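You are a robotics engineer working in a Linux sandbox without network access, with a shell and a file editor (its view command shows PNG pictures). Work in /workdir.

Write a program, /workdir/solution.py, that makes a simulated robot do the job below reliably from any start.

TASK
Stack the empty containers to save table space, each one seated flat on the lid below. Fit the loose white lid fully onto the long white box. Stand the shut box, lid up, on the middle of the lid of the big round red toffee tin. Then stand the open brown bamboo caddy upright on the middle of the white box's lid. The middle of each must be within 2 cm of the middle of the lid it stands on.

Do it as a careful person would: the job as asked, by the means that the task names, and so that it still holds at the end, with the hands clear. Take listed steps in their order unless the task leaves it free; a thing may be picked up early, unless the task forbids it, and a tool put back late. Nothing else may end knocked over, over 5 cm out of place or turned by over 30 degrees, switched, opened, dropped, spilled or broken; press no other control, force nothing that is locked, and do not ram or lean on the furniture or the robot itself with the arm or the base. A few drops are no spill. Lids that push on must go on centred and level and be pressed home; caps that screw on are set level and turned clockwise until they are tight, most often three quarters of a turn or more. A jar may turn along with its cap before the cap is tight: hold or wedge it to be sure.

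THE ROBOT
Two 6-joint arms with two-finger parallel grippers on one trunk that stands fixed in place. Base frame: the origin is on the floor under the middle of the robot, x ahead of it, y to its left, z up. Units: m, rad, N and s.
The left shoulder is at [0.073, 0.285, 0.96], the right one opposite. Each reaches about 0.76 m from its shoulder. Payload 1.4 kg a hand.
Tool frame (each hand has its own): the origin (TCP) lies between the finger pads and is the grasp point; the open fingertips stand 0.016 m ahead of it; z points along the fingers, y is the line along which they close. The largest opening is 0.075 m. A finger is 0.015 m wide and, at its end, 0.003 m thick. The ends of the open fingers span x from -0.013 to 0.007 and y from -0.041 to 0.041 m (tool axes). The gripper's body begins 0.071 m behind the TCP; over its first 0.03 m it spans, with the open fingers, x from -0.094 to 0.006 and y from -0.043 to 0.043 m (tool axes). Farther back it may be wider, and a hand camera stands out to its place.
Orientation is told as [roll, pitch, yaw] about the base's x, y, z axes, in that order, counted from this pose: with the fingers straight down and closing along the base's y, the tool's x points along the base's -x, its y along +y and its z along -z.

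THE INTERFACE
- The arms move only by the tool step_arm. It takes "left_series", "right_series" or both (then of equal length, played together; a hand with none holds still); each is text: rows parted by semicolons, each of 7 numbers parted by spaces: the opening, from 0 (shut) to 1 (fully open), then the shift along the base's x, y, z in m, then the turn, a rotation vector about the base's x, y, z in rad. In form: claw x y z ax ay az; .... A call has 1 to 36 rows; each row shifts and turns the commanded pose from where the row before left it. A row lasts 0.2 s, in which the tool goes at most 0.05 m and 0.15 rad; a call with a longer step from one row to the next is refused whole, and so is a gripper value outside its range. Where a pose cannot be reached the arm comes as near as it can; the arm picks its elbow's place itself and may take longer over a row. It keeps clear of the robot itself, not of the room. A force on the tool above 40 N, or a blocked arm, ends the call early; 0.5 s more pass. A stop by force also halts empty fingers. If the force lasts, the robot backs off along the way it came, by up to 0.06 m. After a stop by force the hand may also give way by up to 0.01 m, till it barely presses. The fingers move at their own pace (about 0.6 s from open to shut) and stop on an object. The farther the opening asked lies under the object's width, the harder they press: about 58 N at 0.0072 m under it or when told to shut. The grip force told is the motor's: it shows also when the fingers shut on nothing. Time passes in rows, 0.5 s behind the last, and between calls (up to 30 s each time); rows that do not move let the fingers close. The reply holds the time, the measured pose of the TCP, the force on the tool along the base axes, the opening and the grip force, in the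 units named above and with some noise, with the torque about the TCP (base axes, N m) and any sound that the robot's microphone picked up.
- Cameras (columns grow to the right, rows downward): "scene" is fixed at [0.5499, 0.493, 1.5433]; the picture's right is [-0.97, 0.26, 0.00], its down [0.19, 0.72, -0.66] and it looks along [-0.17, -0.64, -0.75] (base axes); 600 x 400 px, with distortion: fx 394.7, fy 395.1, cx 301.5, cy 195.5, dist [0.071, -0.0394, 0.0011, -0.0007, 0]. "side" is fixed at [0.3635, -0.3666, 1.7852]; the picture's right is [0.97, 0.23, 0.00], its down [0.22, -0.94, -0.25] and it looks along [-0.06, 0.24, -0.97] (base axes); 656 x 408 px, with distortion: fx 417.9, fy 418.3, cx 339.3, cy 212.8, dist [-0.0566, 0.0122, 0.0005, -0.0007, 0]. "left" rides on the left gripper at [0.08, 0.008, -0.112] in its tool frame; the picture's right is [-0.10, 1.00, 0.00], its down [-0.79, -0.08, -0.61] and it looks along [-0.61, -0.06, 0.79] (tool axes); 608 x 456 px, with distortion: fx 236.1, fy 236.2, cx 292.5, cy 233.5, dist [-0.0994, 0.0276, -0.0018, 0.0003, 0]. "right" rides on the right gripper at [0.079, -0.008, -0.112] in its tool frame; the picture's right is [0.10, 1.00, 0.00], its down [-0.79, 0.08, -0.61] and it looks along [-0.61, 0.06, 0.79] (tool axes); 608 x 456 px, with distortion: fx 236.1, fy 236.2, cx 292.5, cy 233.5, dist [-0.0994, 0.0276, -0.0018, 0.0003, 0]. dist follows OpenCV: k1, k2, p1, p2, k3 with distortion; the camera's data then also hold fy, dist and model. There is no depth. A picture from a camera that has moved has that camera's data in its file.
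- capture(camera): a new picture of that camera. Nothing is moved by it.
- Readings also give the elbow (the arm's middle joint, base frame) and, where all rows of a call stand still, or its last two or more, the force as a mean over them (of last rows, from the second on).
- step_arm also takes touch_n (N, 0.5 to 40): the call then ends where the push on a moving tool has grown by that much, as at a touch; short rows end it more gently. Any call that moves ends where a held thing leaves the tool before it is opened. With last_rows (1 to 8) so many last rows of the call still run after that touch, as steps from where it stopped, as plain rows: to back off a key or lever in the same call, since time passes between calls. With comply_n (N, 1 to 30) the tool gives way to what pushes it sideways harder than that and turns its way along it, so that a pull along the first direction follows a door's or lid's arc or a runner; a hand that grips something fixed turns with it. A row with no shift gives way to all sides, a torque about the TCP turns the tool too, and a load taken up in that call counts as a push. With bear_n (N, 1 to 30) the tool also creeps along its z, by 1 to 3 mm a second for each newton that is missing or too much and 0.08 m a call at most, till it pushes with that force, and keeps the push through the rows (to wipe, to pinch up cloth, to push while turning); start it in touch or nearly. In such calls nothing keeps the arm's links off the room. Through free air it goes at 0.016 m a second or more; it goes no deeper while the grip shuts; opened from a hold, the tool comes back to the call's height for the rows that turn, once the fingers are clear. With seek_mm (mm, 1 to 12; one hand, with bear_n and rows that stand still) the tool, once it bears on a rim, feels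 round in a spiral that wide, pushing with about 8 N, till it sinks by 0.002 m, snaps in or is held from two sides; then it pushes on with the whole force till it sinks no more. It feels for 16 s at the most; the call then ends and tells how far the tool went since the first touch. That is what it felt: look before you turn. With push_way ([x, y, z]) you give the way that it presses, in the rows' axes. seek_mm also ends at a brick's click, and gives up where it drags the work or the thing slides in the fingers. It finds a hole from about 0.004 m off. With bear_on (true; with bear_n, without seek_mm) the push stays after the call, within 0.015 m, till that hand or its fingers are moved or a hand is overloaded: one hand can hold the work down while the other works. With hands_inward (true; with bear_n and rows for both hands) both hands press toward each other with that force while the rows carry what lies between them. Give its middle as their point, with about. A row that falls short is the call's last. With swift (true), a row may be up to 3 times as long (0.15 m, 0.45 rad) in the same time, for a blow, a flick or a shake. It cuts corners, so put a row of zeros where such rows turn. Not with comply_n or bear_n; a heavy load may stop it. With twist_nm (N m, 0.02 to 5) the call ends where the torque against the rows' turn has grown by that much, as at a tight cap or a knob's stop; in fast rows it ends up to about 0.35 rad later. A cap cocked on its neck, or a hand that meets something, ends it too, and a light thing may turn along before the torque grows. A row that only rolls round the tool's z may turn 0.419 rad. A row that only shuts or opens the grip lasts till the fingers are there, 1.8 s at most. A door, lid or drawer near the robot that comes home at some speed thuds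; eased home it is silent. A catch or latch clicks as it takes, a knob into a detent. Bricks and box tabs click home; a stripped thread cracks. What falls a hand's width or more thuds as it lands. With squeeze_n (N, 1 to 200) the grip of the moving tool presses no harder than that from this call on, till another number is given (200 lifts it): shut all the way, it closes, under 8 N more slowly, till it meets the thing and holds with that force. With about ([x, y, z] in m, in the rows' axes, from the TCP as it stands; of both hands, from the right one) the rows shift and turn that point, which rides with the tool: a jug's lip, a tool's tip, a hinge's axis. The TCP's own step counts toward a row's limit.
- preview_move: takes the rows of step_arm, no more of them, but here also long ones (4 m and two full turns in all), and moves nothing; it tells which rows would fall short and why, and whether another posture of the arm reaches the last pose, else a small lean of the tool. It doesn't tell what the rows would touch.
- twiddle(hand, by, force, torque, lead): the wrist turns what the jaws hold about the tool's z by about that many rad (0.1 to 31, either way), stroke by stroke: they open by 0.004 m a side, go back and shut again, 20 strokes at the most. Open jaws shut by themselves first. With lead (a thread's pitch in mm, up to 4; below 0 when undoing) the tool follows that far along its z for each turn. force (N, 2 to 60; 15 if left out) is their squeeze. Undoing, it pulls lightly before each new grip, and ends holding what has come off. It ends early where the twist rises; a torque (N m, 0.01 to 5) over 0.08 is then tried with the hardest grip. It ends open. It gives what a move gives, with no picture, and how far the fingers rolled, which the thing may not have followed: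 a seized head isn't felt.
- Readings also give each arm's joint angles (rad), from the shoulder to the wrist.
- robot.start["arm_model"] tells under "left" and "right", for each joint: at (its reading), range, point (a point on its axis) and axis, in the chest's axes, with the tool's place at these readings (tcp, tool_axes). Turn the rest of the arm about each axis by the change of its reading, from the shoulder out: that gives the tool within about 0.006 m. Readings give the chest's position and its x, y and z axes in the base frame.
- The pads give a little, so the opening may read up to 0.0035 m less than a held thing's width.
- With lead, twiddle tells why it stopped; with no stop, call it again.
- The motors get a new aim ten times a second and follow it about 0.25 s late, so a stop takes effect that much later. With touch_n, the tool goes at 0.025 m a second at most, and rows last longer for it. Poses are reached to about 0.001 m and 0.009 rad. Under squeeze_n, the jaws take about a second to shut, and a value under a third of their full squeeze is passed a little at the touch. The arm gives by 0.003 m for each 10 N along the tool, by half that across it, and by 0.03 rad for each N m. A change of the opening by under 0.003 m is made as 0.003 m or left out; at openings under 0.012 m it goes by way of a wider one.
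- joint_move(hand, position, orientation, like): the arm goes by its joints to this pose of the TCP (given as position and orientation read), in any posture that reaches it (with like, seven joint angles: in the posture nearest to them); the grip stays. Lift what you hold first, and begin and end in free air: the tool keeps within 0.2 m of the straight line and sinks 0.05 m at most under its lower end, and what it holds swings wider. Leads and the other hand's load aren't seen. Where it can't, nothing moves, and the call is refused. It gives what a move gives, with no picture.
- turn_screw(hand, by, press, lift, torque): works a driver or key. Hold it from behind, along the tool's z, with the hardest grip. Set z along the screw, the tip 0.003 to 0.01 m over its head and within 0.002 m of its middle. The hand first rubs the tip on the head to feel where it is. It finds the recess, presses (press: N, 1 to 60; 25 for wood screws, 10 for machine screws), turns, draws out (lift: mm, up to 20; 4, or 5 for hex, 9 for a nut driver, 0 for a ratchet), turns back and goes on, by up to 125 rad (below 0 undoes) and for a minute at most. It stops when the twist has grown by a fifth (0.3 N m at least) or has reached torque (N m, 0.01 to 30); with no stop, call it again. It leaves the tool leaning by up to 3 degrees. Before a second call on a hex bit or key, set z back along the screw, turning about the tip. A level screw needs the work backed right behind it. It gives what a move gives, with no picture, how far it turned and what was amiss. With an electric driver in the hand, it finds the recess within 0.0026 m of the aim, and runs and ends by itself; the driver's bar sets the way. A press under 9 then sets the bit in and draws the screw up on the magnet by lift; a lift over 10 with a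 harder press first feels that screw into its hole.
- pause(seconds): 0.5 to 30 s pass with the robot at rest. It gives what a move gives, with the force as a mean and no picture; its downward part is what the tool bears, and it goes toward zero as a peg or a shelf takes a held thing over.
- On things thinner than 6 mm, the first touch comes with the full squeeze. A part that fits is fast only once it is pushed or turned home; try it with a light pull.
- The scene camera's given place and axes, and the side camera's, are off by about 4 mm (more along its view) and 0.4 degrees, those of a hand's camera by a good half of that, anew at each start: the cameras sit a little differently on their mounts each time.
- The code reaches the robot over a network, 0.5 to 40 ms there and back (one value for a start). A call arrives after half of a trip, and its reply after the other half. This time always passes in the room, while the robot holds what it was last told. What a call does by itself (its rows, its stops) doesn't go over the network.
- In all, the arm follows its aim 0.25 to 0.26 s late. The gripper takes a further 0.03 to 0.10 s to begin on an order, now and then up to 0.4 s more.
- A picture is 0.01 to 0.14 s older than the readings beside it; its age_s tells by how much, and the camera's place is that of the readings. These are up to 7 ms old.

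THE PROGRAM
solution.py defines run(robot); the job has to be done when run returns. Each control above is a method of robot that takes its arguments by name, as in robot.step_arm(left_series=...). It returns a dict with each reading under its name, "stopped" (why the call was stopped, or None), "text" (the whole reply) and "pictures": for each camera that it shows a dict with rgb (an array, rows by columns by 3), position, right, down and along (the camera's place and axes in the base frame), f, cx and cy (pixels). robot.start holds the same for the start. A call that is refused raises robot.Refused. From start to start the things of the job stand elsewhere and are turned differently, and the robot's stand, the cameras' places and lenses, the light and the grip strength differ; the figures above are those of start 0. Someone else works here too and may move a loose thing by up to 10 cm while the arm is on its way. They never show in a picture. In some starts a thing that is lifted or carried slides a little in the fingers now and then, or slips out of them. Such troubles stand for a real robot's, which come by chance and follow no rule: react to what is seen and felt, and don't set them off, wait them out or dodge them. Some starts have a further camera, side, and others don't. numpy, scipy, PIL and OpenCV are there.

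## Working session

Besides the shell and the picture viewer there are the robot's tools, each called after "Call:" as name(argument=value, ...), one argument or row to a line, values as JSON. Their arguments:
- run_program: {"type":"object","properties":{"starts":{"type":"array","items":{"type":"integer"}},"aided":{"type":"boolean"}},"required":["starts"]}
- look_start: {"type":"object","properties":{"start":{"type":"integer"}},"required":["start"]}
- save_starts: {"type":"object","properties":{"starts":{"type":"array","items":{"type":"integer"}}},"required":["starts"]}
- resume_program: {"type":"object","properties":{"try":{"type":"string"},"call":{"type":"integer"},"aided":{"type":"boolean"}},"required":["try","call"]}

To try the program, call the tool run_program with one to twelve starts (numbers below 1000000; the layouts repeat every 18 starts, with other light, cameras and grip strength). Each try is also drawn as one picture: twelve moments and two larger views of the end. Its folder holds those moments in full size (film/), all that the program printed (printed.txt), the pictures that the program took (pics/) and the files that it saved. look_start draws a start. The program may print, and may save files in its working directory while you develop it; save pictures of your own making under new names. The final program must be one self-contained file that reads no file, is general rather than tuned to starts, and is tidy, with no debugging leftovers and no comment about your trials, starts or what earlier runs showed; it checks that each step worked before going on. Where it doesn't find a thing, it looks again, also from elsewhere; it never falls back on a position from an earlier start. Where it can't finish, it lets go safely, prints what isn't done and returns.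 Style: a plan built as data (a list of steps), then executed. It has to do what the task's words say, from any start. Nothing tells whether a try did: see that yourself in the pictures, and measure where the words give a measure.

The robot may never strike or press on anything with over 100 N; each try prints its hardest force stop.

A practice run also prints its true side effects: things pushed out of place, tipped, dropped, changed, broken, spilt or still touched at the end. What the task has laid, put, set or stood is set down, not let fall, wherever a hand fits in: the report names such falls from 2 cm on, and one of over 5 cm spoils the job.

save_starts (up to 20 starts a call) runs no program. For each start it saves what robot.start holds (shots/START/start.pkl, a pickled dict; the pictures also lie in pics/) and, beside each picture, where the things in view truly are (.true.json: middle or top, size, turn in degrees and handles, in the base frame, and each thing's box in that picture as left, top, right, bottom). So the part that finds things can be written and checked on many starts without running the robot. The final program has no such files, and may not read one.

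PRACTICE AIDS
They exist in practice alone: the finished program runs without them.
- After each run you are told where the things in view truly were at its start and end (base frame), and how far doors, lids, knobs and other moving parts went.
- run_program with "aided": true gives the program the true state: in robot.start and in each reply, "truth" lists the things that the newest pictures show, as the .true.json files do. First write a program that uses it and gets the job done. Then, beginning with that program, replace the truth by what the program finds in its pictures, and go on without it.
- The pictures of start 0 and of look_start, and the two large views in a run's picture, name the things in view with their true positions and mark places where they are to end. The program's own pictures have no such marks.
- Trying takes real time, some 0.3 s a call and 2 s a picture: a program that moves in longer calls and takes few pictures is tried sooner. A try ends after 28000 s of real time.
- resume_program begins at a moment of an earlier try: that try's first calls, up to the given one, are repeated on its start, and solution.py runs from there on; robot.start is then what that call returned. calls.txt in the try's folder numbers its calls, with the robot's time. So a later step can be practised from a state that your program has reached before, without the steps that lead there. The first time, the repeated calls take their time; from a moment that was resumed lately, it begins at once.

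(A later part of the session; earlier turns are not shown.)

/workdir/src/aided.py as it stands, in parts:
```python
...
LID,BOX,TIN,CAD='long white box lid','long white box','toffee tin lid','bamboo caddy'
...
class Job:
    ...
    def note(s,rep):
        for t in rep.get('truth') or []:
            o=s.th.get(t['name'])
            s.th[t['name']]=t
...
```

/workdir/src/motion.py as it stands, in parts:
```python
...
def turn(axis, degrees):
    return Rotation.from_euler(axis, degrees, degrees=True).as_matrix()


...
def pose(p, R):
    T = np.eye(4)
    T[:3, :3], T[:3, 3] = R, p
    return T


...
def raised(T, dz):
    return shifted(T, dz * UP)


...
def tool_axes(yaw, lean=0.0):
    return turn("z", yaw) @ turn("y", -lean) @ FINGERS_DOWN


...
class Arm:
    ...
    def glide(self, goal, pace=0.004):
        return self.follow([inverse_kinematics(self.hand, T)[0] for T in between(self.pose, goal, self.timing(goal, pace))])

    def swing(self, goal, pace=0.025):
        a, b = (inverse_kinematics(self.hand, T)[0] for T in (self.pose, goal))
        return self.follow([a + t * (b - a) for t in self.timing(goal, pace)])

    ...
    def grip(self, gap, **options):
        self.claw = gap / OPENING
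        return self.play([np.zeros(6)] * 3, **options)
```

```bash
cd /workdir && ls && ls runs && cat src/motion.py
```

```text
base_exp.py
e1.py
e2.py
e3.py
e4.py
e5.py
e6.py
e7.py
k2.py
kin.py
kin2.py
kin_explore.py
mont.py
pics
runs
shots
solution.py
src
start0
summ.py
view
002_start1
003_start1
004_start1
005_start1
006_start1
007_start1
008_start0
008_start8
009_start1
import numpy as np
from scipy.spatial.transform import Rotation

TABLE = 0.75
UP = np.array([0.0, 0.0, 1.0])
FINGERS_DOWN = np.diag([-1.0, 1.0, -1.0])
SIDE = {"left": 1.0, "right": -1.0}
OPENING = 0.075
UPPER_ARM, FOREARM, FOREARM_BEND, WRIST, HAND, HAND_OFFSET = 0.264, 0.2522, 0.2402, 0.074, 0.1663, 0.044
JOINT_PLAY = np.array([0.0035, 0.012, 0.005, 0.007, 0.0065, 0.006])


def turn(axis, degrees):
    return Rotation.from_euler(axis, degrees, degrees=True).as_matrix()


def rotvec(R):
    return Rotation.from_matrix(R).as_rotvec()


def rotmat(w):
    return Rotation.from_rotvec(w).as_matrix()


def pose(p, R):
    T = np.eye(4)
    T[:3, :3], T[:3, 3] = R, p
    return T


def shifted(T, d):
    return pose(T[:3, 3] + d, T[:3, :3])


def raised(T, dz):
    return shifted(T, dz * UP)


def apply(T, points):
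    return np.asarray(points) @ T[:3, :3].T + T[:3, 3]


def tool_axes(yaw, lean=0.0):
    return turn("z", yaw) @ turn("y", -lean) @ FINGERS_DOWN


def between(A, B, n):
    w = rotvec(B[:3, :3] @ A[:3, :3].T)
    return [pose(A[:3, 3] + t * (B[:3, 3] - A[:3, 3]), rotmat(t * w) @ A[:3, :3]) for t in n]


def arm_base(hand):
    return np.array([0.06, 0.3 * SIDE[hand], 0.96])


def inverse_kinematics(hand, T):
    R = T[:3, :3]
    wrist = T[:3, 3] - HAND * R[:, 2] - HAND_OFFSET * R[:, 0] - arm_base(hand)
    swing = np.arctan2(wrist[1], wrist[0])
    out, across = np.array([np.cos(swing), np.sin(swing), 0.0]), np.array([-np.sin(swing), np.cos(swing), 0.0])
    pitch = np.arctan2(-R[2, 2], R[:, 2] @ out)
    r, h = wrist @ out - 0.02 - WRIST * np.cos(pitch), wrist[2] + WRIST * np.sin(pitch)
    span = np.hypot(r, h)
    d = np.clip(span, 0.05, UPPER_ARM + FOREARM - 1e-6)
    shoulder = np.arctan2(r, h) - np.arccos((UPPER_ARM ** 2 + d * d - FOREARM ** 2) / (2 * UPPER_ARM * d))
    elbow = np.arccos((d * d - UPPER_ARM ** 2 - FOREARM ** 2) / (2 * UPPER_ARM * FOREARM)) + FOREARM_BEND
    unrolled = -np.sin(pitch) * out - np.cos(pitch) * UP
    roll = np.arctan2(R[:, 0] @ np.cross(R[:, 2], unrolled), R[:, 0] @ unrolled)
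    sideways = np.arcsin(np.clip(R[:, 2] @ across, -1, 1))
    return np.array([swing, shoulder, elbow, pitch + np.pi / 2 - shoulder - elbow, sideways, roll]), span


def forward_kinematics(hand, q):
    swing, shoulder, elbow, flex, sideways, roll = q
    pitch, fore = shoulder + elbow + flex - np.pi / 2, shoulder + elbow - FOREARM_BEND
    r = 0.02 + UPPER_ARM * np.sin(shoulder) + FOREARM * np.sin(fore) + WRIST * np.cos(pitch)
    h = UPPER_ARM * np.cos(shoulder) + FOREARM * np.cos(fore) - WRIST * np.sin(pitch)
    R = (Rotation.from_euler("ZY", [swing, pitch]) * Rotation.from_euler("ZX", [sideways, roll])).as_matrix() @ turn("y", 90)
    wrist = arm_base(hand) + [r * np.cos(swing), r * np.sin(swing), h]
    return pose(wrist + HAND * R[:, 2] + HAND_OFFSET * R[:, 0], R)


def reach_margin(hand, T):
    q, span = inverse_kinematics(hand, T)
    return min(10 * (UPPER_ARM + FOREARM - span), 10 * (span - 0.22), 1.536 - abs(q[3]), 1.536 - abs(q[4]), 2.059 - abs(q[5]))


class Arm:
    def __init__(self, robot, hand):
        self.robot, self.hand = robot, hand
        self.lead = np.zeros(6)
        self.claw = 1.0
        self.heard = ""
        self.read(robot.start)

    def read(self, reply):
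        R = Rotation.from_euler("xyz", reply[self.hand + "_orientation"]).as_matrix() @ FINGERS_DOWN
        self.pose = pose(reply[self.hand + "_position"], R)
        self.gap = reply[self.hand + "_finger_gap"]
        self.force = np.array(reply.get(self.hand + "_mean force", reply[self.hand + "_ft_force"]))
        self.stopped = reply["stopped"]
        self.heard += " ".join(line for line in reply["text"].split("\n") if line.startswith("heard"))
        self.reply = reply

    def play(self, steps, **options):
        for i in range(0, len(steps), 36):
            rows = "; ".join(" ".join("%.5f" % v for v in (self.claw, *s)) for s in steps[i:i + 36])
            self.read(self.robot.step_arm(**{self.hand + "_series": rows}, **options))
            if self.stopped:
                self.lead[:] = 0
                return False
        return True

    def follow(self, joints):
        previous = inverse_kinematics(self.hand, self.pose)[0]
        aim, steps = forward_kinematics(self.hand, previous + self.lead), []
        for q in joints:
            self.lead = np.clip(self.lead + 4 * (q - previous), -JOINT_PLAY, JOINT_PLAY)
            new = forward_kinematics(self.hand, q + self.lead)
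            step = np.r_[new[:3, 3] - aim[:3, 3], rotvec(new[:3, :3] @ aim[:3, :3].T)]
            parts = int(max(np.linalg.norm(step[:3]) / 0.048, np.linalg.norm(step[3:]) / 0.145)) + 1
            steps += [step / parts] * parts
            previous, aim = q, new
        done = self.play(steps)
        if done:
            self.lead = np.clip(self.lead + previous - inverse_kinematics(self.hand, self.pose)[0], -JOINT_PLAY, JOINT_PLAY)
        return done

    def timing(self, goal, pace):
        d, w = goal[:3, 3] - self.pose[:3, 3], rotvec(goal[:3, :3] @ self.pose[:3, :3].T)
        n = int(max(np.linalg.norm(d), 0.2 * np.linalg.norm(w)) / pace) + 1
        t = np.arange(1, n + 1) / n
        return t - 0.6 * np.sin(2 * np.pi * t) / (2 * np.pi) if pace > 0.006 else t

    def glide(self, goal, pace=0.004):
        return self.follow([inverse_kinematics(self.hand, T)[0] for T in between(self.pose, goal, self.timing(goal, pace))])

    def swing(self, goal, pace=0.025):
        a, b = (inverse_kinematics(self.hand, T)[0] for T in (self.pose, goal))
        return self.follow([a + t * (b - a) for t in self.timing(goal, pace)])

    def shift(self, d, pace=0.003):
        n = int(np.linalg.norm(d) / pace - 1e-6) + 1
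        return self.play([np.r_[np.asarray(d) / n, 0, 0, 0]] * n)

    def grip(self, gap, **options):
        self.claw = gap / OPENING
        return self.play([np.zeros(6)] * 3, **options)
```

```bash
cd /workdir && cat src/aided.py && cat summ.py mont.py
```

```text
import pickle
np.set_printoptions(precision=4,suppress=True,linewidth=200)
LID,BOX,TIN,CAD='long white box lid','long white box','toffee tin lid','bamboo caddy'
PARK={'left':pose([0.30,0.30,1.02],tool_axes(-45,15)),'right':pose([0.30,-0.30,1.02],tool_axes(45,15))}
class Job:
    def __init__(s,robot):
        s.r=robot; s.arm={h:Arm(robot,h) for h in SIDE}; s.th={}; s.log=[]; s.cams=list(robot.start['pictures'])
        s.note(robot.start)
    def note(s,rep):
        for t in rep.get('truth') or []:
            o=s.th.get(t['name'])
            s.th[t['name']]=t
    def look(s,tag,*cams):
        for c in cams:
            if c not in s.cams: continue
            rep=s.r.capture(camera=c); s.note(rep)
            s.log.append(dict(tag=tag,cam=c,pic=rep['pictures'][c],truth={t['name']:t for t in rep['truth']},all=dict(s.th),tool={h:a.pose for h,a in s.arm.items()},gap={h:a.gap for h,a in s.arm.items()}))
        print('LOOK %-12s'%tag,' | '.join('%s %s %d %d'%(k,s.th[n]['centre'],s.th[n]['yaw'],s.th[n]['tilt']) for k,n in (('lid',LID),('box',BOX),('tin',TIN),('cad',CAD))))
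    def c(s,n): return np.array(s.th[n]['centre'])
    def fine(s,a,T,n=1,pace=0.004,tag=''):
        for i in range(n):
            a.glide(T,pace); e=a.pose[:3,3]-T[:3,3]; w=rotvec(a.pose[:3,:3]@T[:3,:3].T)
            print('  %-6s t %.1f z %.4f'%(tag,a.reply['clock'],a.pose[2,3]),'err',np.round(e*1e3,1),np.round(w*1e3),'gap',a.gap,a.heard,a.stopped or '')
            if np.abs(e).max()<0.0012: break
    def lower(s,a,T,most):
        stalls=0
        while a.pose[2,3]>T[2,3]-most and stalls<2:
            z=a.pose[2,3]; a.glide(raised(T,z-0.003-T[2,3]),0.002)
            stalls=stalls+1 if z-a.pose[2,3]<0.0012 else 0
            print('    lower %.4f'%a.pose[2,3],a.force,a.heard)
        return stalls==2
    def over(s,a,name,gripf,hs,tag):
        for k in range(3):
            c=s.c(name); T=gripf()
            for h in hs:
                (a.swing if h==hs[0] and k==0 else lambda T:a.glide(T,0.012))(raised(T,h)); s.look('%s%d'%(tag,h*1000),a.hand)
                if np.linalg.norm(s.c(name)-c)>0.005: print('MOVED',name,c,s.c(name),'hand',a.pose[:3,3]); break
            else: return gripf()
            if a.pose[2,3]<T[2,3]+hs[0]: a.glide(raised(a.pose,T[2,3]+hs[0]-a.pose[2,3]),0.02)
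    def run(s):
        L,R=s.arm['left'],s.arm['right']
        L.swing(PARK['left']); R.swing(PARK['right']); s.look('survey',*s.cams)
        for k in range(3):
            if s.lid(R): break
        for k in range(3):
            if s.box(R): break
        R.swing(PARK['right']); s.look('boxed',*s.cams)
        for k in range(3):
            if s.caddy(): break
        s.look('end',*s.cams)
    def held(s,a,tag):
        s.look(tag,a.hand); print('    gap',a.gap,a.heard,a.stopped); return a.gap>0.001
    def lid(s,a):
        T=s.over(a,LID,lambda:pose(np.r_[s.c(LID)[:2],0.769],tool_axes(s.th[LID]['yaw']%180)),(0.14,0.05),'lid')
        for h in (0.03,0.012,0): s.fine(a,raised(T,h),2 if h>0.02 else 1)
        a.grip(0,squeeze_n=20); s.look('lidgrip','right')
        a.glide(raised(a.pose,0.02),0.004); s.look('lidup20','right')
        a.glide(raised(a.pose,0.055),0.01)
        if not s.held(a,'lidheld'): a.grip(OPENING); return False
        def lidpose(au,av,du,dv,dep):
            Rl=Rb@turn('y',-au)@turn('x',-av)
            corner=box+Rb@np.array([-0.065-du*1e-3,0.031+dv*1e-3,0.026-dep*1e-3])
            return pose(corner-Rl@np.array([-0.0655,0.0315,-0.009]),Rl)@np.linalg.inv(H)
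        for k in range(3):
            H=np.linalg.inv(a.pose)@pose(s.c(LID),turn('z',-1.0)@a.pose[:3,:3]@FINGERS_DOWN)
            box=s.c(BOX); Rb=turn('z',s.th[BOX]['yaw']%180)
            a.glide(shifted(lidpose(0,0,0,0,-40),Rb@[0,0.075,0]),0.015); s.look('beside','right','left','scene')
            box=s.c(BOX); Rb=turn('z',s.th[BOX]['yaw']%180)
            a.glide(lidpose(7,14,4,4,-15),0.012); 
            if not s.held(a,'hover'): a.grip(OPENING); return False
            if np.linalg.norm(s.c(BOX)-box)<0.004: break
            print('MOVED box')
        s.fine(a,lidpose(7,14,4,4,-5),2); s.fine(a,lidpose(7,14,4,4,6),2); s.look('hook','right')
        for p in ((7,14,-2,-2,6),(3.5,14,-3,-2.5,6),(0,14,-4,-3,6),(0,9,-4,-4,5),(0,5,-4,-5,5),(0,0,-4,-6,6)):
            s.fine(a,lidpose(*p),tag='hook')
        s.look('level','right')
        s.lower(a,lidpose(0,0,-4,-6,16),0.006); s.look('seated','right')
        a.shift([0,0,0.003]); a.grip(OPENING); s.fine(a,raised(a.pose,0.015),tag='up');s.fine(a,raised(a.pose,0.06),pace=0.01,tag='up'); s.look('lidon','right')
        if 'snap' not in a.heard:
            a.grip(0); T=pose(np.r_[s.c(LID)[:2],0.821],a.pose[:3,:3]); s.fine(a,raised(T,0.012),pace=0.008); s.lower(a,T,0.01)
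            n=0
            while 'snap' not in a.heard and n<16 and a.force[2]<30:
                a.shift([0,0,-0.005]); n+=1; print('   press',a.pose[:3,3],a.force,a.heard,a.stopped)
            a.shift([0,0,0.005*n+0.004],0.01); a.glide(raised(a.pose,0.06),0.01); a.grip(OPENING); s.look('pressed','right')
        return True
    def best(s,hand,options):
        return max(options,key=lambda o:min(0.25,*[reach_margin(hand,T) for T in o[1]])-o[0])
    def box(s,a):
        tin=s.c(TIN); az=np.degrees(np.arctan2(*(tin-arm_base(a.hand))[1::-1]))
        _,Ts,lean,yaw=s.best(a.hand,[(lean*0.004+abs(d)*0.001,[pose(np.r_[tin[:2],z],tool_axes(az+d,lean)) for z in (0.855,0.92)],lean,az+d) for lean in range(15,46,5) for d in range(-40,41,10)])
        print('box plan',lean,yaw,[reach_margin(a.hand,T) for T in Ts])
        T=s.over(a,BOX,lambda:pose(np.r_[s.c(BOX)[:2],0.778],tool_axes(s.th[BOX]['yaw']%180,lean)),(0.13,0.07),'box')
        for h in (0.052,0.03,0.012,0): s.fine(a,raised(T,h),2 if h>0.05 else 1)
        a.grip(0,squeeze_n=20); s.look('boxgrip',a.hand)
        a.glide(raised(a.pose,0.02),0.004); s.look('boxup20',a.hand)
        if a.gap>0.01: a.glide(raised(a.pose,0.085),0.01)
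        if not s.held(a,'boxheld'): a.grip(OPENING); a.glide(raised(a.pose,0.06),0.01); return False
        for k in range(3):
            tin=s.c(TIN); G=pose(np.r_[tin[:2],0.778+0.079],tool_axes(yaw,lean))
            a.glide(raised(G,0.026),0.012); s.look('overtin',a.hand,'left','scene','side')
            if np.linalg.norm(s.c(TIN)-tin)<0.004: break
            print('MOVED tin')
        if a.gap<0.01: a.grip(OPENING); a.glide(raised(a.pose,0.06),0.01); return False
        s.fine(a,raised(G,0.008)); s.lower(a,G,0.015); s.look('ontin',a.hand)
        a.shift([0,0,0.003]); a.grip(OPENING); s.fine(a,raised(a.pose,0.02),tag='up'); a.glide(raised(a.pose,0.05),0.01); s.look('boxleft',a.hand)
        return True
    def caddy(s):
        def gripT(c,z,yaw,lean,side):
            R=tool_axes(yaw,lean); return pose(np.r_[c[:2],z]+side*0.0445*R[:,1],R)
        top=s.c(LID); cad=s.c(CAD); opts=[]
        for hand in ('left',):
            for lean in range(15,61,5):
                for side in (1,-1):
                    def sc(c,zs):
                        az=np.degrees(np.arctan2(*(c-arm_base(hand))[1::-1]))
                        return max((min(0.25,*[reach_margin(hand,gripT(c,z,az+d,lean,side)) for z in zs])-abs(d)*0.0005,az+d) for d in range(-60,61,10))
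                    p,q=sc(cad,(0.875,1.04)),sc(top,(1.005,1.05))
                    opts.append((min(p[0],q[0])-lean*0.006,hand,lean,side,p,q))
        _,hand,lean,side,p,q=max(opts); print('caddy plan',hand,lean,side,p,q); a=s.arm[hand]
        a.grip(0.04)
        T=s.over(a,CAD,lambda:gripT(s.c(CAD),0.874,p[1],lean,side),(0.12,0.05),'cad')
        for h in (0.02,0): s.fine(a,raised(T,h))
        s.look('cadin',hand,'right')
        a.grip(0,squeeze_n=25); s.look('cadgrip',hand,'right')
        a.glide(raised(a.pose,0.02),0.004); s.look('cadup20',hand,'right')
        if a.gap>0.001: a.glide(raised(a.pose,0.14),0.012)
        s.look('cadheld','right','scene')
        if not s.held(a,'cadheld'): a.grip(0.04); a.glide(raised(a.pose,0.06),0.01); return False
        top=s.c(LID); G=gripT(top,0.874+0.133,q[1],lean,side)
        a.glide(raised(G,0.025),0.012); s.look('overbox',*s.cams)
        G=shifted(G,np.r_[(s.c(LID)-s.c(CAD))[:2],0])
        s.fine(a,raised(G,0.008)); s.lower(a,G,0.02); s.look('onbox','right')
        a.shift([0,0,0.003]); a.grip(0.035); s.look('released','right')
        a.glide(shifted(a.pose,0.045*UP-0.02*a.pose[:3,:3]@[0,0,1]),0.005); a.glide(shifted(a.pose,-0.1*a.pose[:3,:3]@[0,0,1]-0.05*UP),0.015); s.look('cadleft',hand)
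        a.swing(PARK[hand])
        return True
def run(robot):
    j=Job(robot)
    try: j.run()
    finally:
        for l in j.log: l['pic']={k:v for k,v in l['pic'].items()}
        pickle.dump(j.log,open('log.pkl','wb'))
import pickle, json, glob, sys, numpy as np
for s in map(int, sys.argv[1:]):
    d=pickle.load(open(f'shots/{s}/start.pkl','rb'))
    th={}
    for f in glob.glob(f'shots/{s}/pics/*.true.json'):
        for t in json.load(open(f))['things']: th.setdefault(t['name'],t)
    print('---',s,list(d['pictures']), 'L',d['left_position'],'R',d['right_position'], d['chest position'])
    for c in ('scene','side'):
        if c in d['pictures']:
            p=d['pictures'][c]; print('   cam',c,p['position'],p['along'],p['f'],p['rgb'].shape)
    for n in sorted(th):
        t=th[n]; print('   ',n,t['centre'],t.get('size'),t.get('yaw'),t.get('tilt'),t.get('foot_top_z'))
import sys, cv2, numpy as np
def mont(files,out,cols=3,w=600,h=400):
    ims=[]
    for f in files:
        im=cv2.imread(f) if isinstance(f,str) else f
        if im is None: im=np.zeros((h,w,3),np.uint8)
        s=min(w/im.shape[1],h/im.shape[0]); im=cv2.resize(im,None,fx=s,fy=s,interpolation=cv2.INTER_CUBIC if s>1 else cv2.INTER_AREA)
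        c=np.zeros((h,w,3),np.uint8); c[:im.shape[0],:im.shape[1]]=im[:h,:w]
        if isinstance(f,str): cv2.putText(c,f[-34:],(3,14),0,0.45,(0,255,255),1)
        ims.append(c)
    while len(ims)%cols: ims.append(np.zeros((h,w,3),np.uint8))
    cv2.imwrite(out,np.vstack([np.hstack(ims[i:i+cols]) for i in range(0,len(ims),cols)]))
if __name__=='__main__':
    mont(sys.argv[3:],sys.argv[1],int(sys.argv[2]))
```

View /workdir/runs/009_start1/film.png

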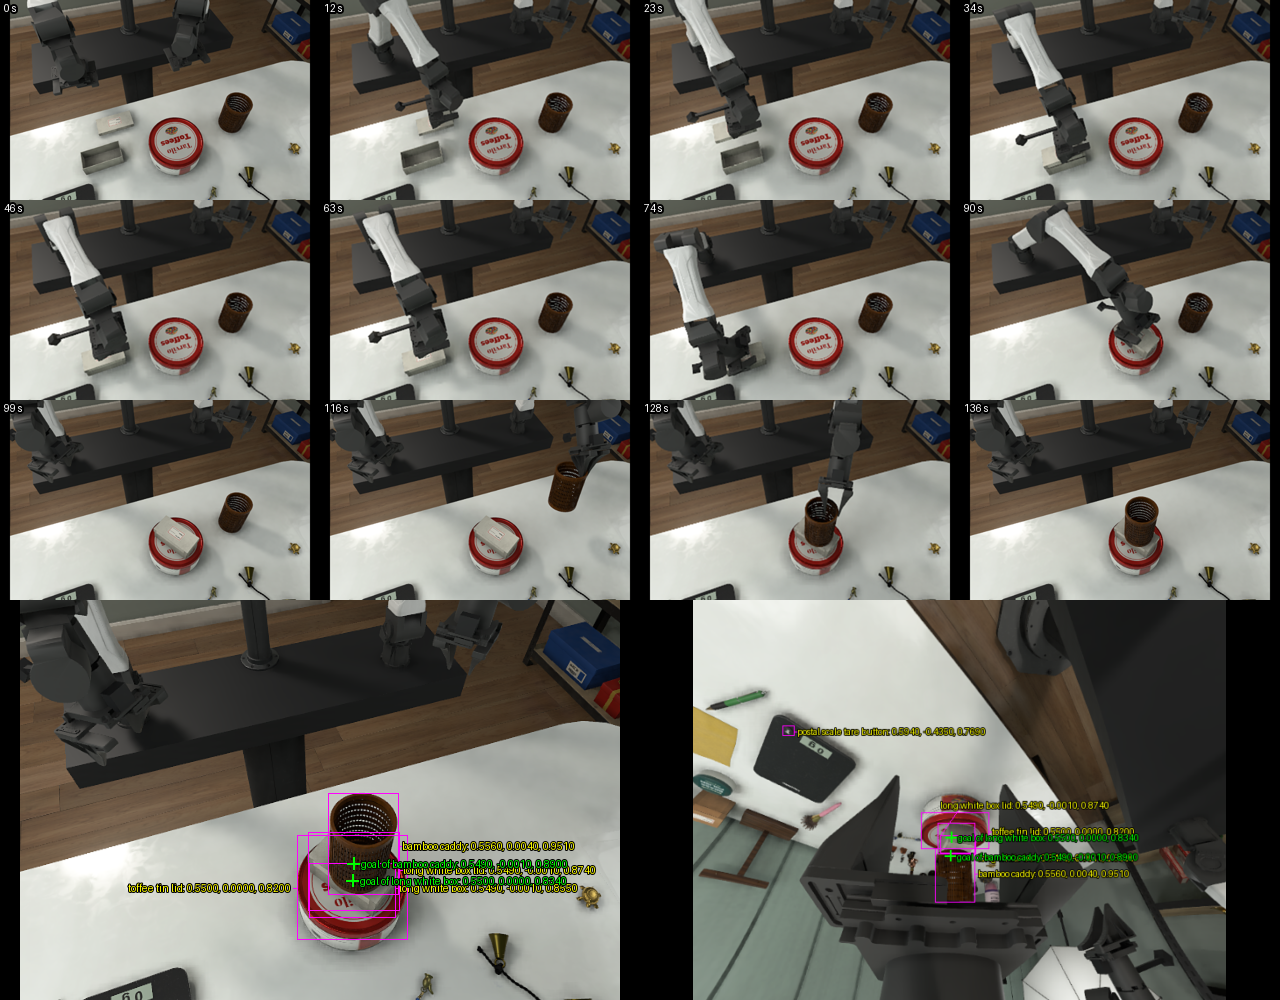

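```bash
cd /workdir && cat runs/009_start1/printed.txt | cut -c1-220; ls runs/009_start1/pics | grep png | tr '\n' ' '
```

```text
LOOK survey       lid [0.37, -0.18, 0.759] -90 0 | box [0.503, -0.249, 0.776] -90 0 | tin [0.55, 0.0, 0.82] -90 0 | cad [0.512, 0.248, 0.818] 90 0
LOOK lid140       lid [0.37, -0.18, 0.759] -90 0 | box [0.503, -0.249, 0.776] -90 0 | tin [0.55, 0.0, 0.82] -90 0 | cad [0.512, 0.248, 0.818] 90 0
LOOK lid50        lid [0.37, -0.18, 0.759] -90 0 | box [0.503, -0.249, 0.776] -90 0 | tin [0.55, 0.0, 0.82] -90 0 | cad [0.512, 0.248, 0.818] 90 0
         t 11.6 z 0.7968 err [ 0.1 -0.9 -2.2] [ 2. -2. -2.] gap 0.075  
         t 13.1 z 0.7981 err [-0.9 -1.  -0.9] [-3.  4. -2.] gap 0.075  
         t 14.6 z 0.7777 err [-0.3  0.2 -3.3] [-2.  2.  1.] gap 0.075  
         t 15.7 z 0.7671 err [-0.2 -0.7 -1.9] [-2.  5. -2.] gap 0.075  
LOOK lidgrip      lid [0.369, -0.18, 0.759] -90 0 | box [0.503, -0.249, 0.776] -90 0 | tin [0.55, 0.0, 0.82] -90 0 | cad [0.512, 0.248, 0.818] 90 0
LOOK lidup20      lid [0.367, -0.181, 0.778] -90 1 | box [0.503, -0.249, 0.776] -90 0 | tin [0.55, 0.0, 0.82] -90 0 | cad [0.512, 0.248, 0.818] 90 0
LOOK lidheld      lid [0.365, -0.182, 0.833] -90 1 | box [0.503, -0.249, 0.776] -90 0 | tin [0.55, 0.0, 0.82] -90 0 | cad [0.512, 0.248, 0.818] 90 0
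    gap 0.0653  None
LOOK beside       lid [0.427, -0.247, 0.851] -89 1 | box [0.503, -0.249, 0.776] -90 0 | tin [0.55, 0.0, 0.82] -90 0 | cad [0.512, 0.248, 0.818] 90 0
LOOK hover        lid [0.494, -0.252, 0.84] -89 15 | box [0.503, -0.249, 0.776] -90 0 | tin [0.55, 0.0, 0.82] -90 0 | cad [0.512, 0.248, 0.818] 90 0
    gap 0.0653  None
         t 27.0 z 0.8392 err [ 0.4 -0.9 -0.8] [ 0.  5. -2.] gap 0.0653  
         t 28.1 z 0.8271 err [-1.1 -0.4 -1.9] [ 1.  7. -2.] gap 0.0657  
         t 28.9 z 0.8257 err [-1.4 -0.6 -3.3] [-4.  0. -1.] gap 0.0663  
LOOK hook         lid [0.493, -0.253, 0.816] -89 16 | box [0.503, -0.249, 0.776] -90 0 | tin [0.55, 0.0, 0.82] -90 0 | cad [0.512, 0.248, 0.818] 90 0
  hook   t 30.0 z 0.8258 err [-2.8 -1.3 -3.2] [-1.  2.  3.] gap 0.0663  
  hook   t 31.3 z 0.8250 err [ 0.7 -0.4 -0.1] [ 0.  4. -0.] gap 0.0663  
  hook   t 32.7 z 0.8218 err [1.8 1.1 0.6] [ 3. -5. -2.] gap 0.0663  
  hook   t 34.2 z 0.8212 err [-0.2  1.4  1.6] [ 3. -3.  2.] gap 0.0663  
  hook   t 35.5 z 0.8164 err [ 0.3  1.4 -1.1] [-0.  3. -0.] gap 0.0663  
  hook   t 37.0 z 0.8134 err [ 0.5  0.7 -0.2] [ 0.  2. -0.] gap 0.0663  
LOOK level        lid [0.509, -0.24, 0.805] -89 1 | box [0.509, -0.24, 0.776] -89 0 | tin [0.55, 0.0, 0.82] -90 0 | cad [0.512, 0.248, 0.818] 90 0
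    lower 0.8048 [2.  1.3 0. ] 
    lower 0.8038 [-2.3  0.3  2.9] 
    lower 0.8033 [-10.4  -2.1   4.3] 
LOOK seated       lid [0.509, -0.243, 0.796] -90 0 | box [0.509, -0.243, 0.776] -90 0 | tin [0.55, 0.0, 0.82] -90 0 | cad [0.512, 0.248, 0.818] 90 0
  up     t 44.1 z 0.8132 err [-0.2 -0.4 -4.1] [-0.  8. -2.] gap 0.075  
  up     t 45.9 z 0.8748 err [2.3 0.4 1.6] [ 2. -4.  0.] gap 0.075  
LOOK lidon        lid [0.509, -0.243, 0.796] -90 0 | box [0.509, -0.243, 0.776] -90 0 | tin [0.55, 0.0, 0.82] -90 0 | cad [0.512, 0.248, 0.818] 90 0
         t 53.1 z 0.8345 err [ 2.7 -0.1  1.5] [ 2. -6. -0.] gap 0.0008  
    lower 0.8301 [ 1.8 -0.1  1.7] 
    lower 0.8246 [4.6 0.2 1.3] 
    lower 0.8212 [-9.7 -2.9  1.5] 
    lower 0.8209 [-0.2 -0.7  3.9] 
    lower 0.8210 [0.9 0.  5.1] 
   press [ 0.5094 -0.2424  0.8195] [-1.7 -0.3  5.7] heard: snap None
LOOK pressed      lid [0.511, -0.243, 0.795] -90 0 | box [0.511, -0.243, 0.776] -90 0 | tin [0.55, 0.0, 0.82] -90 0 | cad [0.512, 0.248, 0.818] 90 0
box plan 35 31.476839349583983 [np.float64(0.4855137332471582), np.float64(0.2820349800561972)]
LOOK box130       lid [0.511, -0.243, 0.795] -90 0 | box [0.511, -0.243, 0.776] -90 0 | tin [0.55, 0.0, 0.82] -90 0 | cad [0.512, 0.248, 0.818] 90 0
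LOOK box70        lid [0.511, -0.243, 0.795] -90 0 | box [0.511, -0.243, 0.776] -90 0 | tin [0.55, 0.0, 0.82] -90 0 | cad [0.512, 0.248, 0.818] 90 0
         t 68.1 z 0.8273 err [-3.   0.6 -2.7] [-2. 16.  2.] gap 0.075 heard: snap 
         t 69.0 z 0.8292 err [ 0.8 -0.9 -0.8] [-2.  1. -3.] gap 0.075 heard: snap 
         t 70.7 z 0.8106 err [2.2 1.5 2.6] [  0. -11.   6.] gap 0.075 heard: snap 
         t 72.4 z 0.7886 err [ 0.3 -0.8 -1.4] [ 0. -2. -3.] gap 0.075 heard: snap 
         t 73.5 z 0.7749 err [-0.6  1.1 -3.1] [ 0. -2. -1.] gap 0.075 heard: snap 
LOOK boxgrip      lid [0.509, -0.242, 0.795] -90 0 | box [0.509, -0.242, 0.776] -90 0 | tin [0.55, 0.0, 0.82] -90 0 | cad [0.512, 0.248, 0.818] 90 0
LOOK boxup20      lid [0.509, -0.242, 0.813] -90 0 | box [0.509, -0.242, 0.795] -90 0 | tin [0.55, 0.0, 0.82] -90 0 | cad [0.512, 0.248, 0.818] 90 0
LOOK boxheld      lid [0.506, -0.242, 0.9] -90 0 | box [0.506, -0.242, 0.882] -90 0 | tin [0.55, 0.0, 0.82] -90 0 | cad [0.512, 0.248, 0.818] 90 0
    gap 0.065 heard: snap None
LOOK overtin      lid [0.552, -0.009, 0.901] -149 3 | box [0.551, -0.01, 0.882] -149 3 | tin [0.55, 0.0, 0.82] -90 0 | cad [0.512, 0.248, 0.818] 90 0
         t 86.2 z 0.8653 err [-0.5  2.7  0.3] [-4. 11. -5.] gap 0.065 heard: snap 
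    lower 0.8595 [-5.3 -2.1 -1.8] heard: snap
    lower 0.8590 [8.2 5.1 3. ] heard: snap
    lower 0.8586 [-10.8  -6.1   1.2] heard: snap
LOOK ontin        lid [0.552, -0.002, 0.876] -149 2 | box [0.552, -0.003, 0.857] -149 2 | tin [0.55, 0.0, 0.82] -90 0 | cad [0.512, 0.248, 0.818] 90 0
  up     t 93.8 z 0.8676 err [-4.8 -4.3 -9.5] [-23.  26.   0.] gap 0.0748 heard: snap 
LOOK boxleft      lid [0.552, -0.003, 0.874] -149 0 | box [0.552, -0.003, 0.855] -149 0 | tin [0.55, 0.0, 0.82] -90 0 | cad [0.512, 0.248, 0.818] 90 0
LOOK boxed        lid [0.552, -0.003, 0.874] -149 0 | box [0.552, -0.003, 0.855] -149 0 | tin [0.55, 0.0, 0.82] -90 0 | cad [0.512, 0.248, 0.818] 90 0
caddy plan left 50 1 (0.25, np.float64(-6.562698508937466)) (0.25, np.float64(-31.626990605875946))
LOOK cad120       lid [0.552, -0.003, 0.874] -149 0 | box [0.552, -0.003, 0.855] -149 0 | tin [0.55, 0.0, 0.82] -90 0 | cad [0.512, 0.248, 0.818] 90 0
LOOK cad50        lid [0.552, -0.003, 0.874] -149 0 | box [0.552, -0.003, 0.855] -149 0 | tin [0.55, 0.0, 0.82] -90 0 | cad [0.512, 0.248, 0.818] 90 0
         t 107.6 z 0.8917 err [ 0.6 -0.5 -2.3] [-2. 11.  1.] gap 0.04  
         t 109.2 z 0.8704 err [-0.2  0.8 -3.6] [ 0.  1. -0.] gap 0.04  
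LOOK cadin        lid [0.552, -0.003, 0.874] -149 0 | box [0.552, -0.003, 0.855] -149 0 | tin [0.55, 0.0, 0.82] -90 0 | cad [0.512, 0.248, 0.818] 90 0
LOOK cadgrip      lid [0.552, -0.003, 0.874] -149 0 | box [0.552, -0.003, 0.855] -149 0 | tin [0.55, 0.0, 0.82] -90 0 | cad [0.505, 0.254, 0.818] 83 0
LOOK cadup20      lid [0.552, -0.003, 0.874] -149 0 | box [0.552, -0.003, 0.855] -149 0 | tin [0.55, 0.0, 0.82] -90 0 | cad [0.512, 0.25, 0.827] 91 11
LOOK cadheld      lid [0.552, -0.003, 0.874] -149 0 | box [0.552, -0.003, 0.855] -149 0 | tin [0.55, 0.0, 0.82] -90 0 | cad [0.512, 0.25, 0.967] 91 11
LOOK cadheld      lid [0.552, -0.003, 0.874] -149 0 | box [0.552, -0.003, 0.855] -149 0 | tin [0.55, 0.0, 0.82] -90 0 | cad [0.512, 0.25, 0.967] 91 11
    gap 0.0063  None
LOOK overbox      lid [0.552, -0.003, 0.874] -149 0 | box [0.552, -0.003, 0.855] -149 0 | tin [0.55, 0.0, 0.82] -90 0 | cad [0.567, -0.005, 0.976] 66 18
         t 123.4 z 1.0164 err [1.3 1.4 1.4] [ 5. -3.  4.] gap 0.0056  
    lower 1.0160 [ 6.3 -2.9  2.6] 
    lower 1.0156 [ 5.8 -1.8  3.9] 
LOOK onbox        lid [0.553, -0.004, 0.874] -149 0 | box [0.553, -0.004, 0.855] -149 0 | tin [0.55, 0.0, 0.82] -90 0 | cad [0.554, -0.004, 0.962] 67 19
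LOOK released     lid [0.549, -0.001, 0.874] -147 0 | box [0.549, -0.001, 0.855] -147 0 | tin [0.55, 0.0, 0.82] -90 0 | cad [0.557, 0.003, 0.951] 86 0
LOOK cadleft      lid [0.549, -0.001, 0.874] -147 0 | box [0.549, -0.001, 0.855] -147 0 | tin [0.55, 0.0, 0.82] -90 0 | cad [0.556, 0.004, 0.951] 86 0
LOOK end          lid [0.549, -0.001, 0.874] -147 0 | box [0.549, -0.001, 0.855] -147 0 | tin [0.55, 0.0, 0.82] -90 0 | cad [0.556, 0.004, 0.951] 86 0
000_left.png 000_right.png 000_scene.png 000_side.png 004_scene.png 005_right.png 006_left.png 007_side.png 009_right.png 011_right.png 019_right.png 021_right.png 023_right.png 026_right.png 027_left.png 028_scene.png 030_right.png 035_right.png 043_right.png 048_right.png 054_right.png 069_right.png 071_right.png 073_right.png 082_right.png 084_right.png 087_right.png 089_right.png 090_left.png 091_scene.png 092_side.png 098_right.png 104_right.png 106_scene.png 107_right.png 108_left.png 109_side.png 112_left.png 115_left.png 118_left.png 119_right.png 122_left.png 123_right.png 125_left.png 126_right.png 128_right.png 129_scene.png 130_left.png 132_scene.png 133_right.png 134_left.png 135_side.png 139_right.png 143_right.png 146_left.png 149_scene.png 150_right.png 151_left.png 152_side.png 
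```

```bash
cd /workdir && P=runs/009_start1/pics && python mont.py view/a.png 3 $P/112_left.png $P/115_left.png $P/118_left.png $P/122_left.png $P/125_left.png $P/126_right.png $P/133_right.png $P/134_left.png $P/139_right.png; cat runs/009_start1/calls.txt | sed -n 100,150p | cut -c1-120
```

```text
100 109.2 s step_arm
101 109.2 s capture
102 109.2 s capture
103 111.7 s step_arm
104 111.7 s capture
105 111.7 s capture
106 113.5 s step_arm
107 113.5 s capture
108 113.5 s capture
109 116.4 s step_arm
110 116.5 s capture
111 116.5 s capture
112 116.5 s capture
113 121.6 s step_arm
114 121.7 s capture
115 121.7 s capture
116 121.7 s capture
117 121.7 s capture
118 123.4 s step_arm
119 124.4 s step_arm
120 125.3 s step_arm
121 125.3 s capture
122 126.0 s step_arm
123 128.3 s step_arm
124 128.3 s capture
125 131.2 s step_arm
126 132.9 s step_arm
127 132.9 s capture
128 135.9 s step_arm
129 135.9 s capture
130 135.9 s capture
131 135.9 s capture
132 135.9 s capture
```

View /workdir/view/a.png

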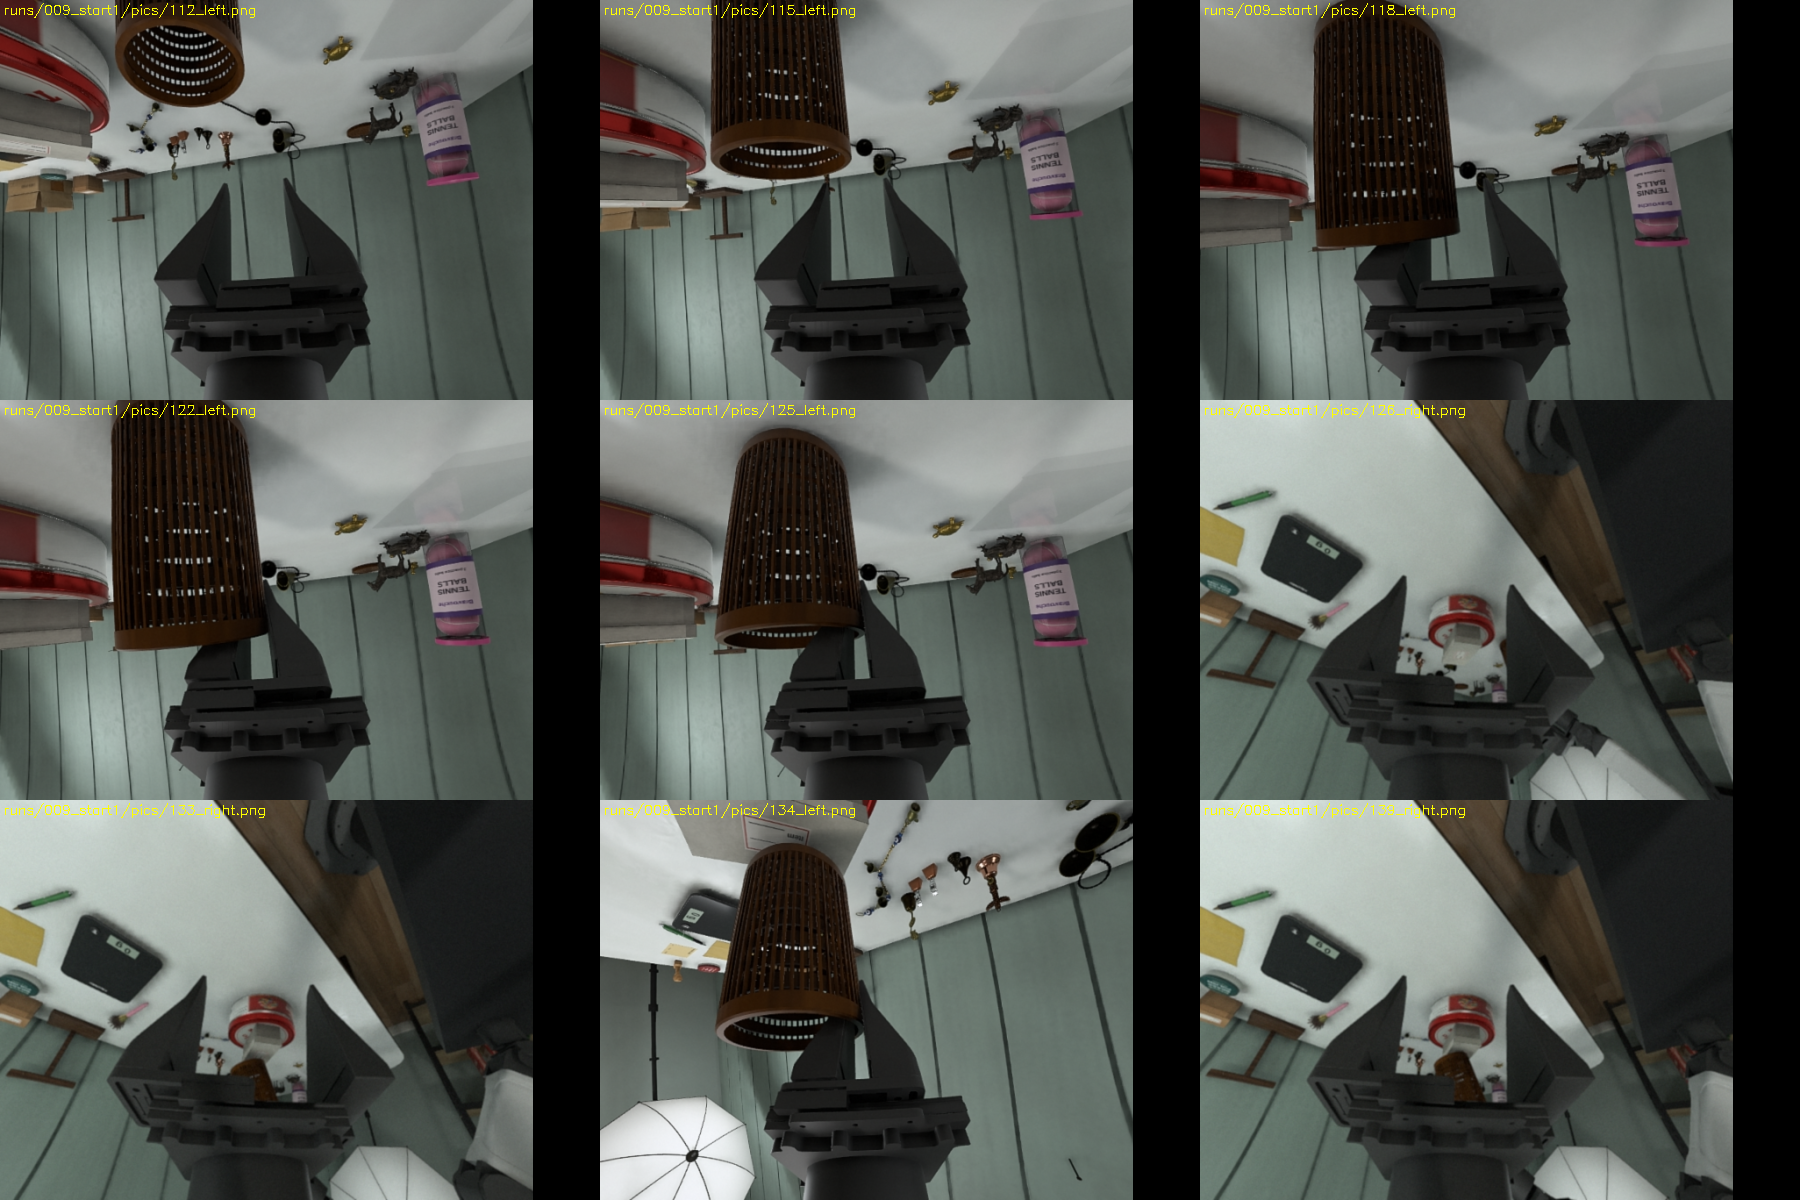

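```bash
cd /workdir && sed -n 84,100p runs/009_start1/calls.txt && cat > src/e8.py <<'EOF'

def run(robot):
    j=Job(robot); a=j.arm['left']; j.cams=['left','scene','right','side']
    def st(tag):
        j.note(robot.capture(camera='left')); t=j.th[CAD]; d=np.array(t['centre'])-a.pose[:3,3]
        return '%s tilt %d yaw %d rel %s gap %.4f |'%(tag,t['tilt'],t['yaw'],np.round(d@turn('z',yaw)*1e3),a.gap)
    yaw=-6; j.note(robot.capture(camera='scene')); a.grip(0.04)
    for lean,depth,sq,fw in TRIALS:
        c=j.c(CAD); R=tool_axes(yaw,lean); T=pose(np.r_[c[:2],0.886-depth*1e-3]+0.0435*R[:,1]+turn('z',yaw)@[fw*1e-3,0,0],R)
        a.swing(raised(T,0.05)); a.glide(raised(T,0.02)); a.glide(raised(T,0.002)); out='lean %d depth %.1f sq %d fw %d: '%(lean,886-a.pose[2,3]*1e3,sq,fw)
        a.grip(0,squeeze_n=sq); out+=st('grip'); G=a.pose.copy()
        a.glide(raised(G,0.02)); out+=st('up')
        a.glide(raised(G,0.12),0.012); a.glide(pose(G[:3,3]+[0.05,0.1,0.12],turn('z',15)@G[:3,:3]),0.012); a.glide(raised(G,0.12),0.012); a.glide(raised(G,0.02),0.012); out+=st('carried')
        print(out,a.heard,a.stopped)
        a.glide(raised(G,0.003)); a.grip(0.04); a.glide(raised(G,0.05)); st('')
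        if j.th[CAD]['tilt']>3: break
TRIALS=[(45,5,25,0),(45,5,10,0),(45,0,15,0),(45,12,10,4),(35,12,25,3),(35,12,10,3),(35,5,25,0),(45,5,58,0),(25,12,25,0)]
EOF
cat src/motion.py src/aided.py src/e8.py > solution.py
```

```text
84 91.0 s step_arm
85 92.1 s step_arm
86 93.8 s step_arm
87 95.5 s step_arm
88 95.6 s capture
89 99.3 s step_arm
90 99.3 s capture
91 99.3 s capture
92 99.3 s capture
93 99.4 s capture
94 100.8 s step_arm
95 103.7 s step_arm
96 103.7 s capture
97 105.5 s step_arm
98 105.5 s capture
99 107.6 s step_arm
100 109.2 s step_arm
```

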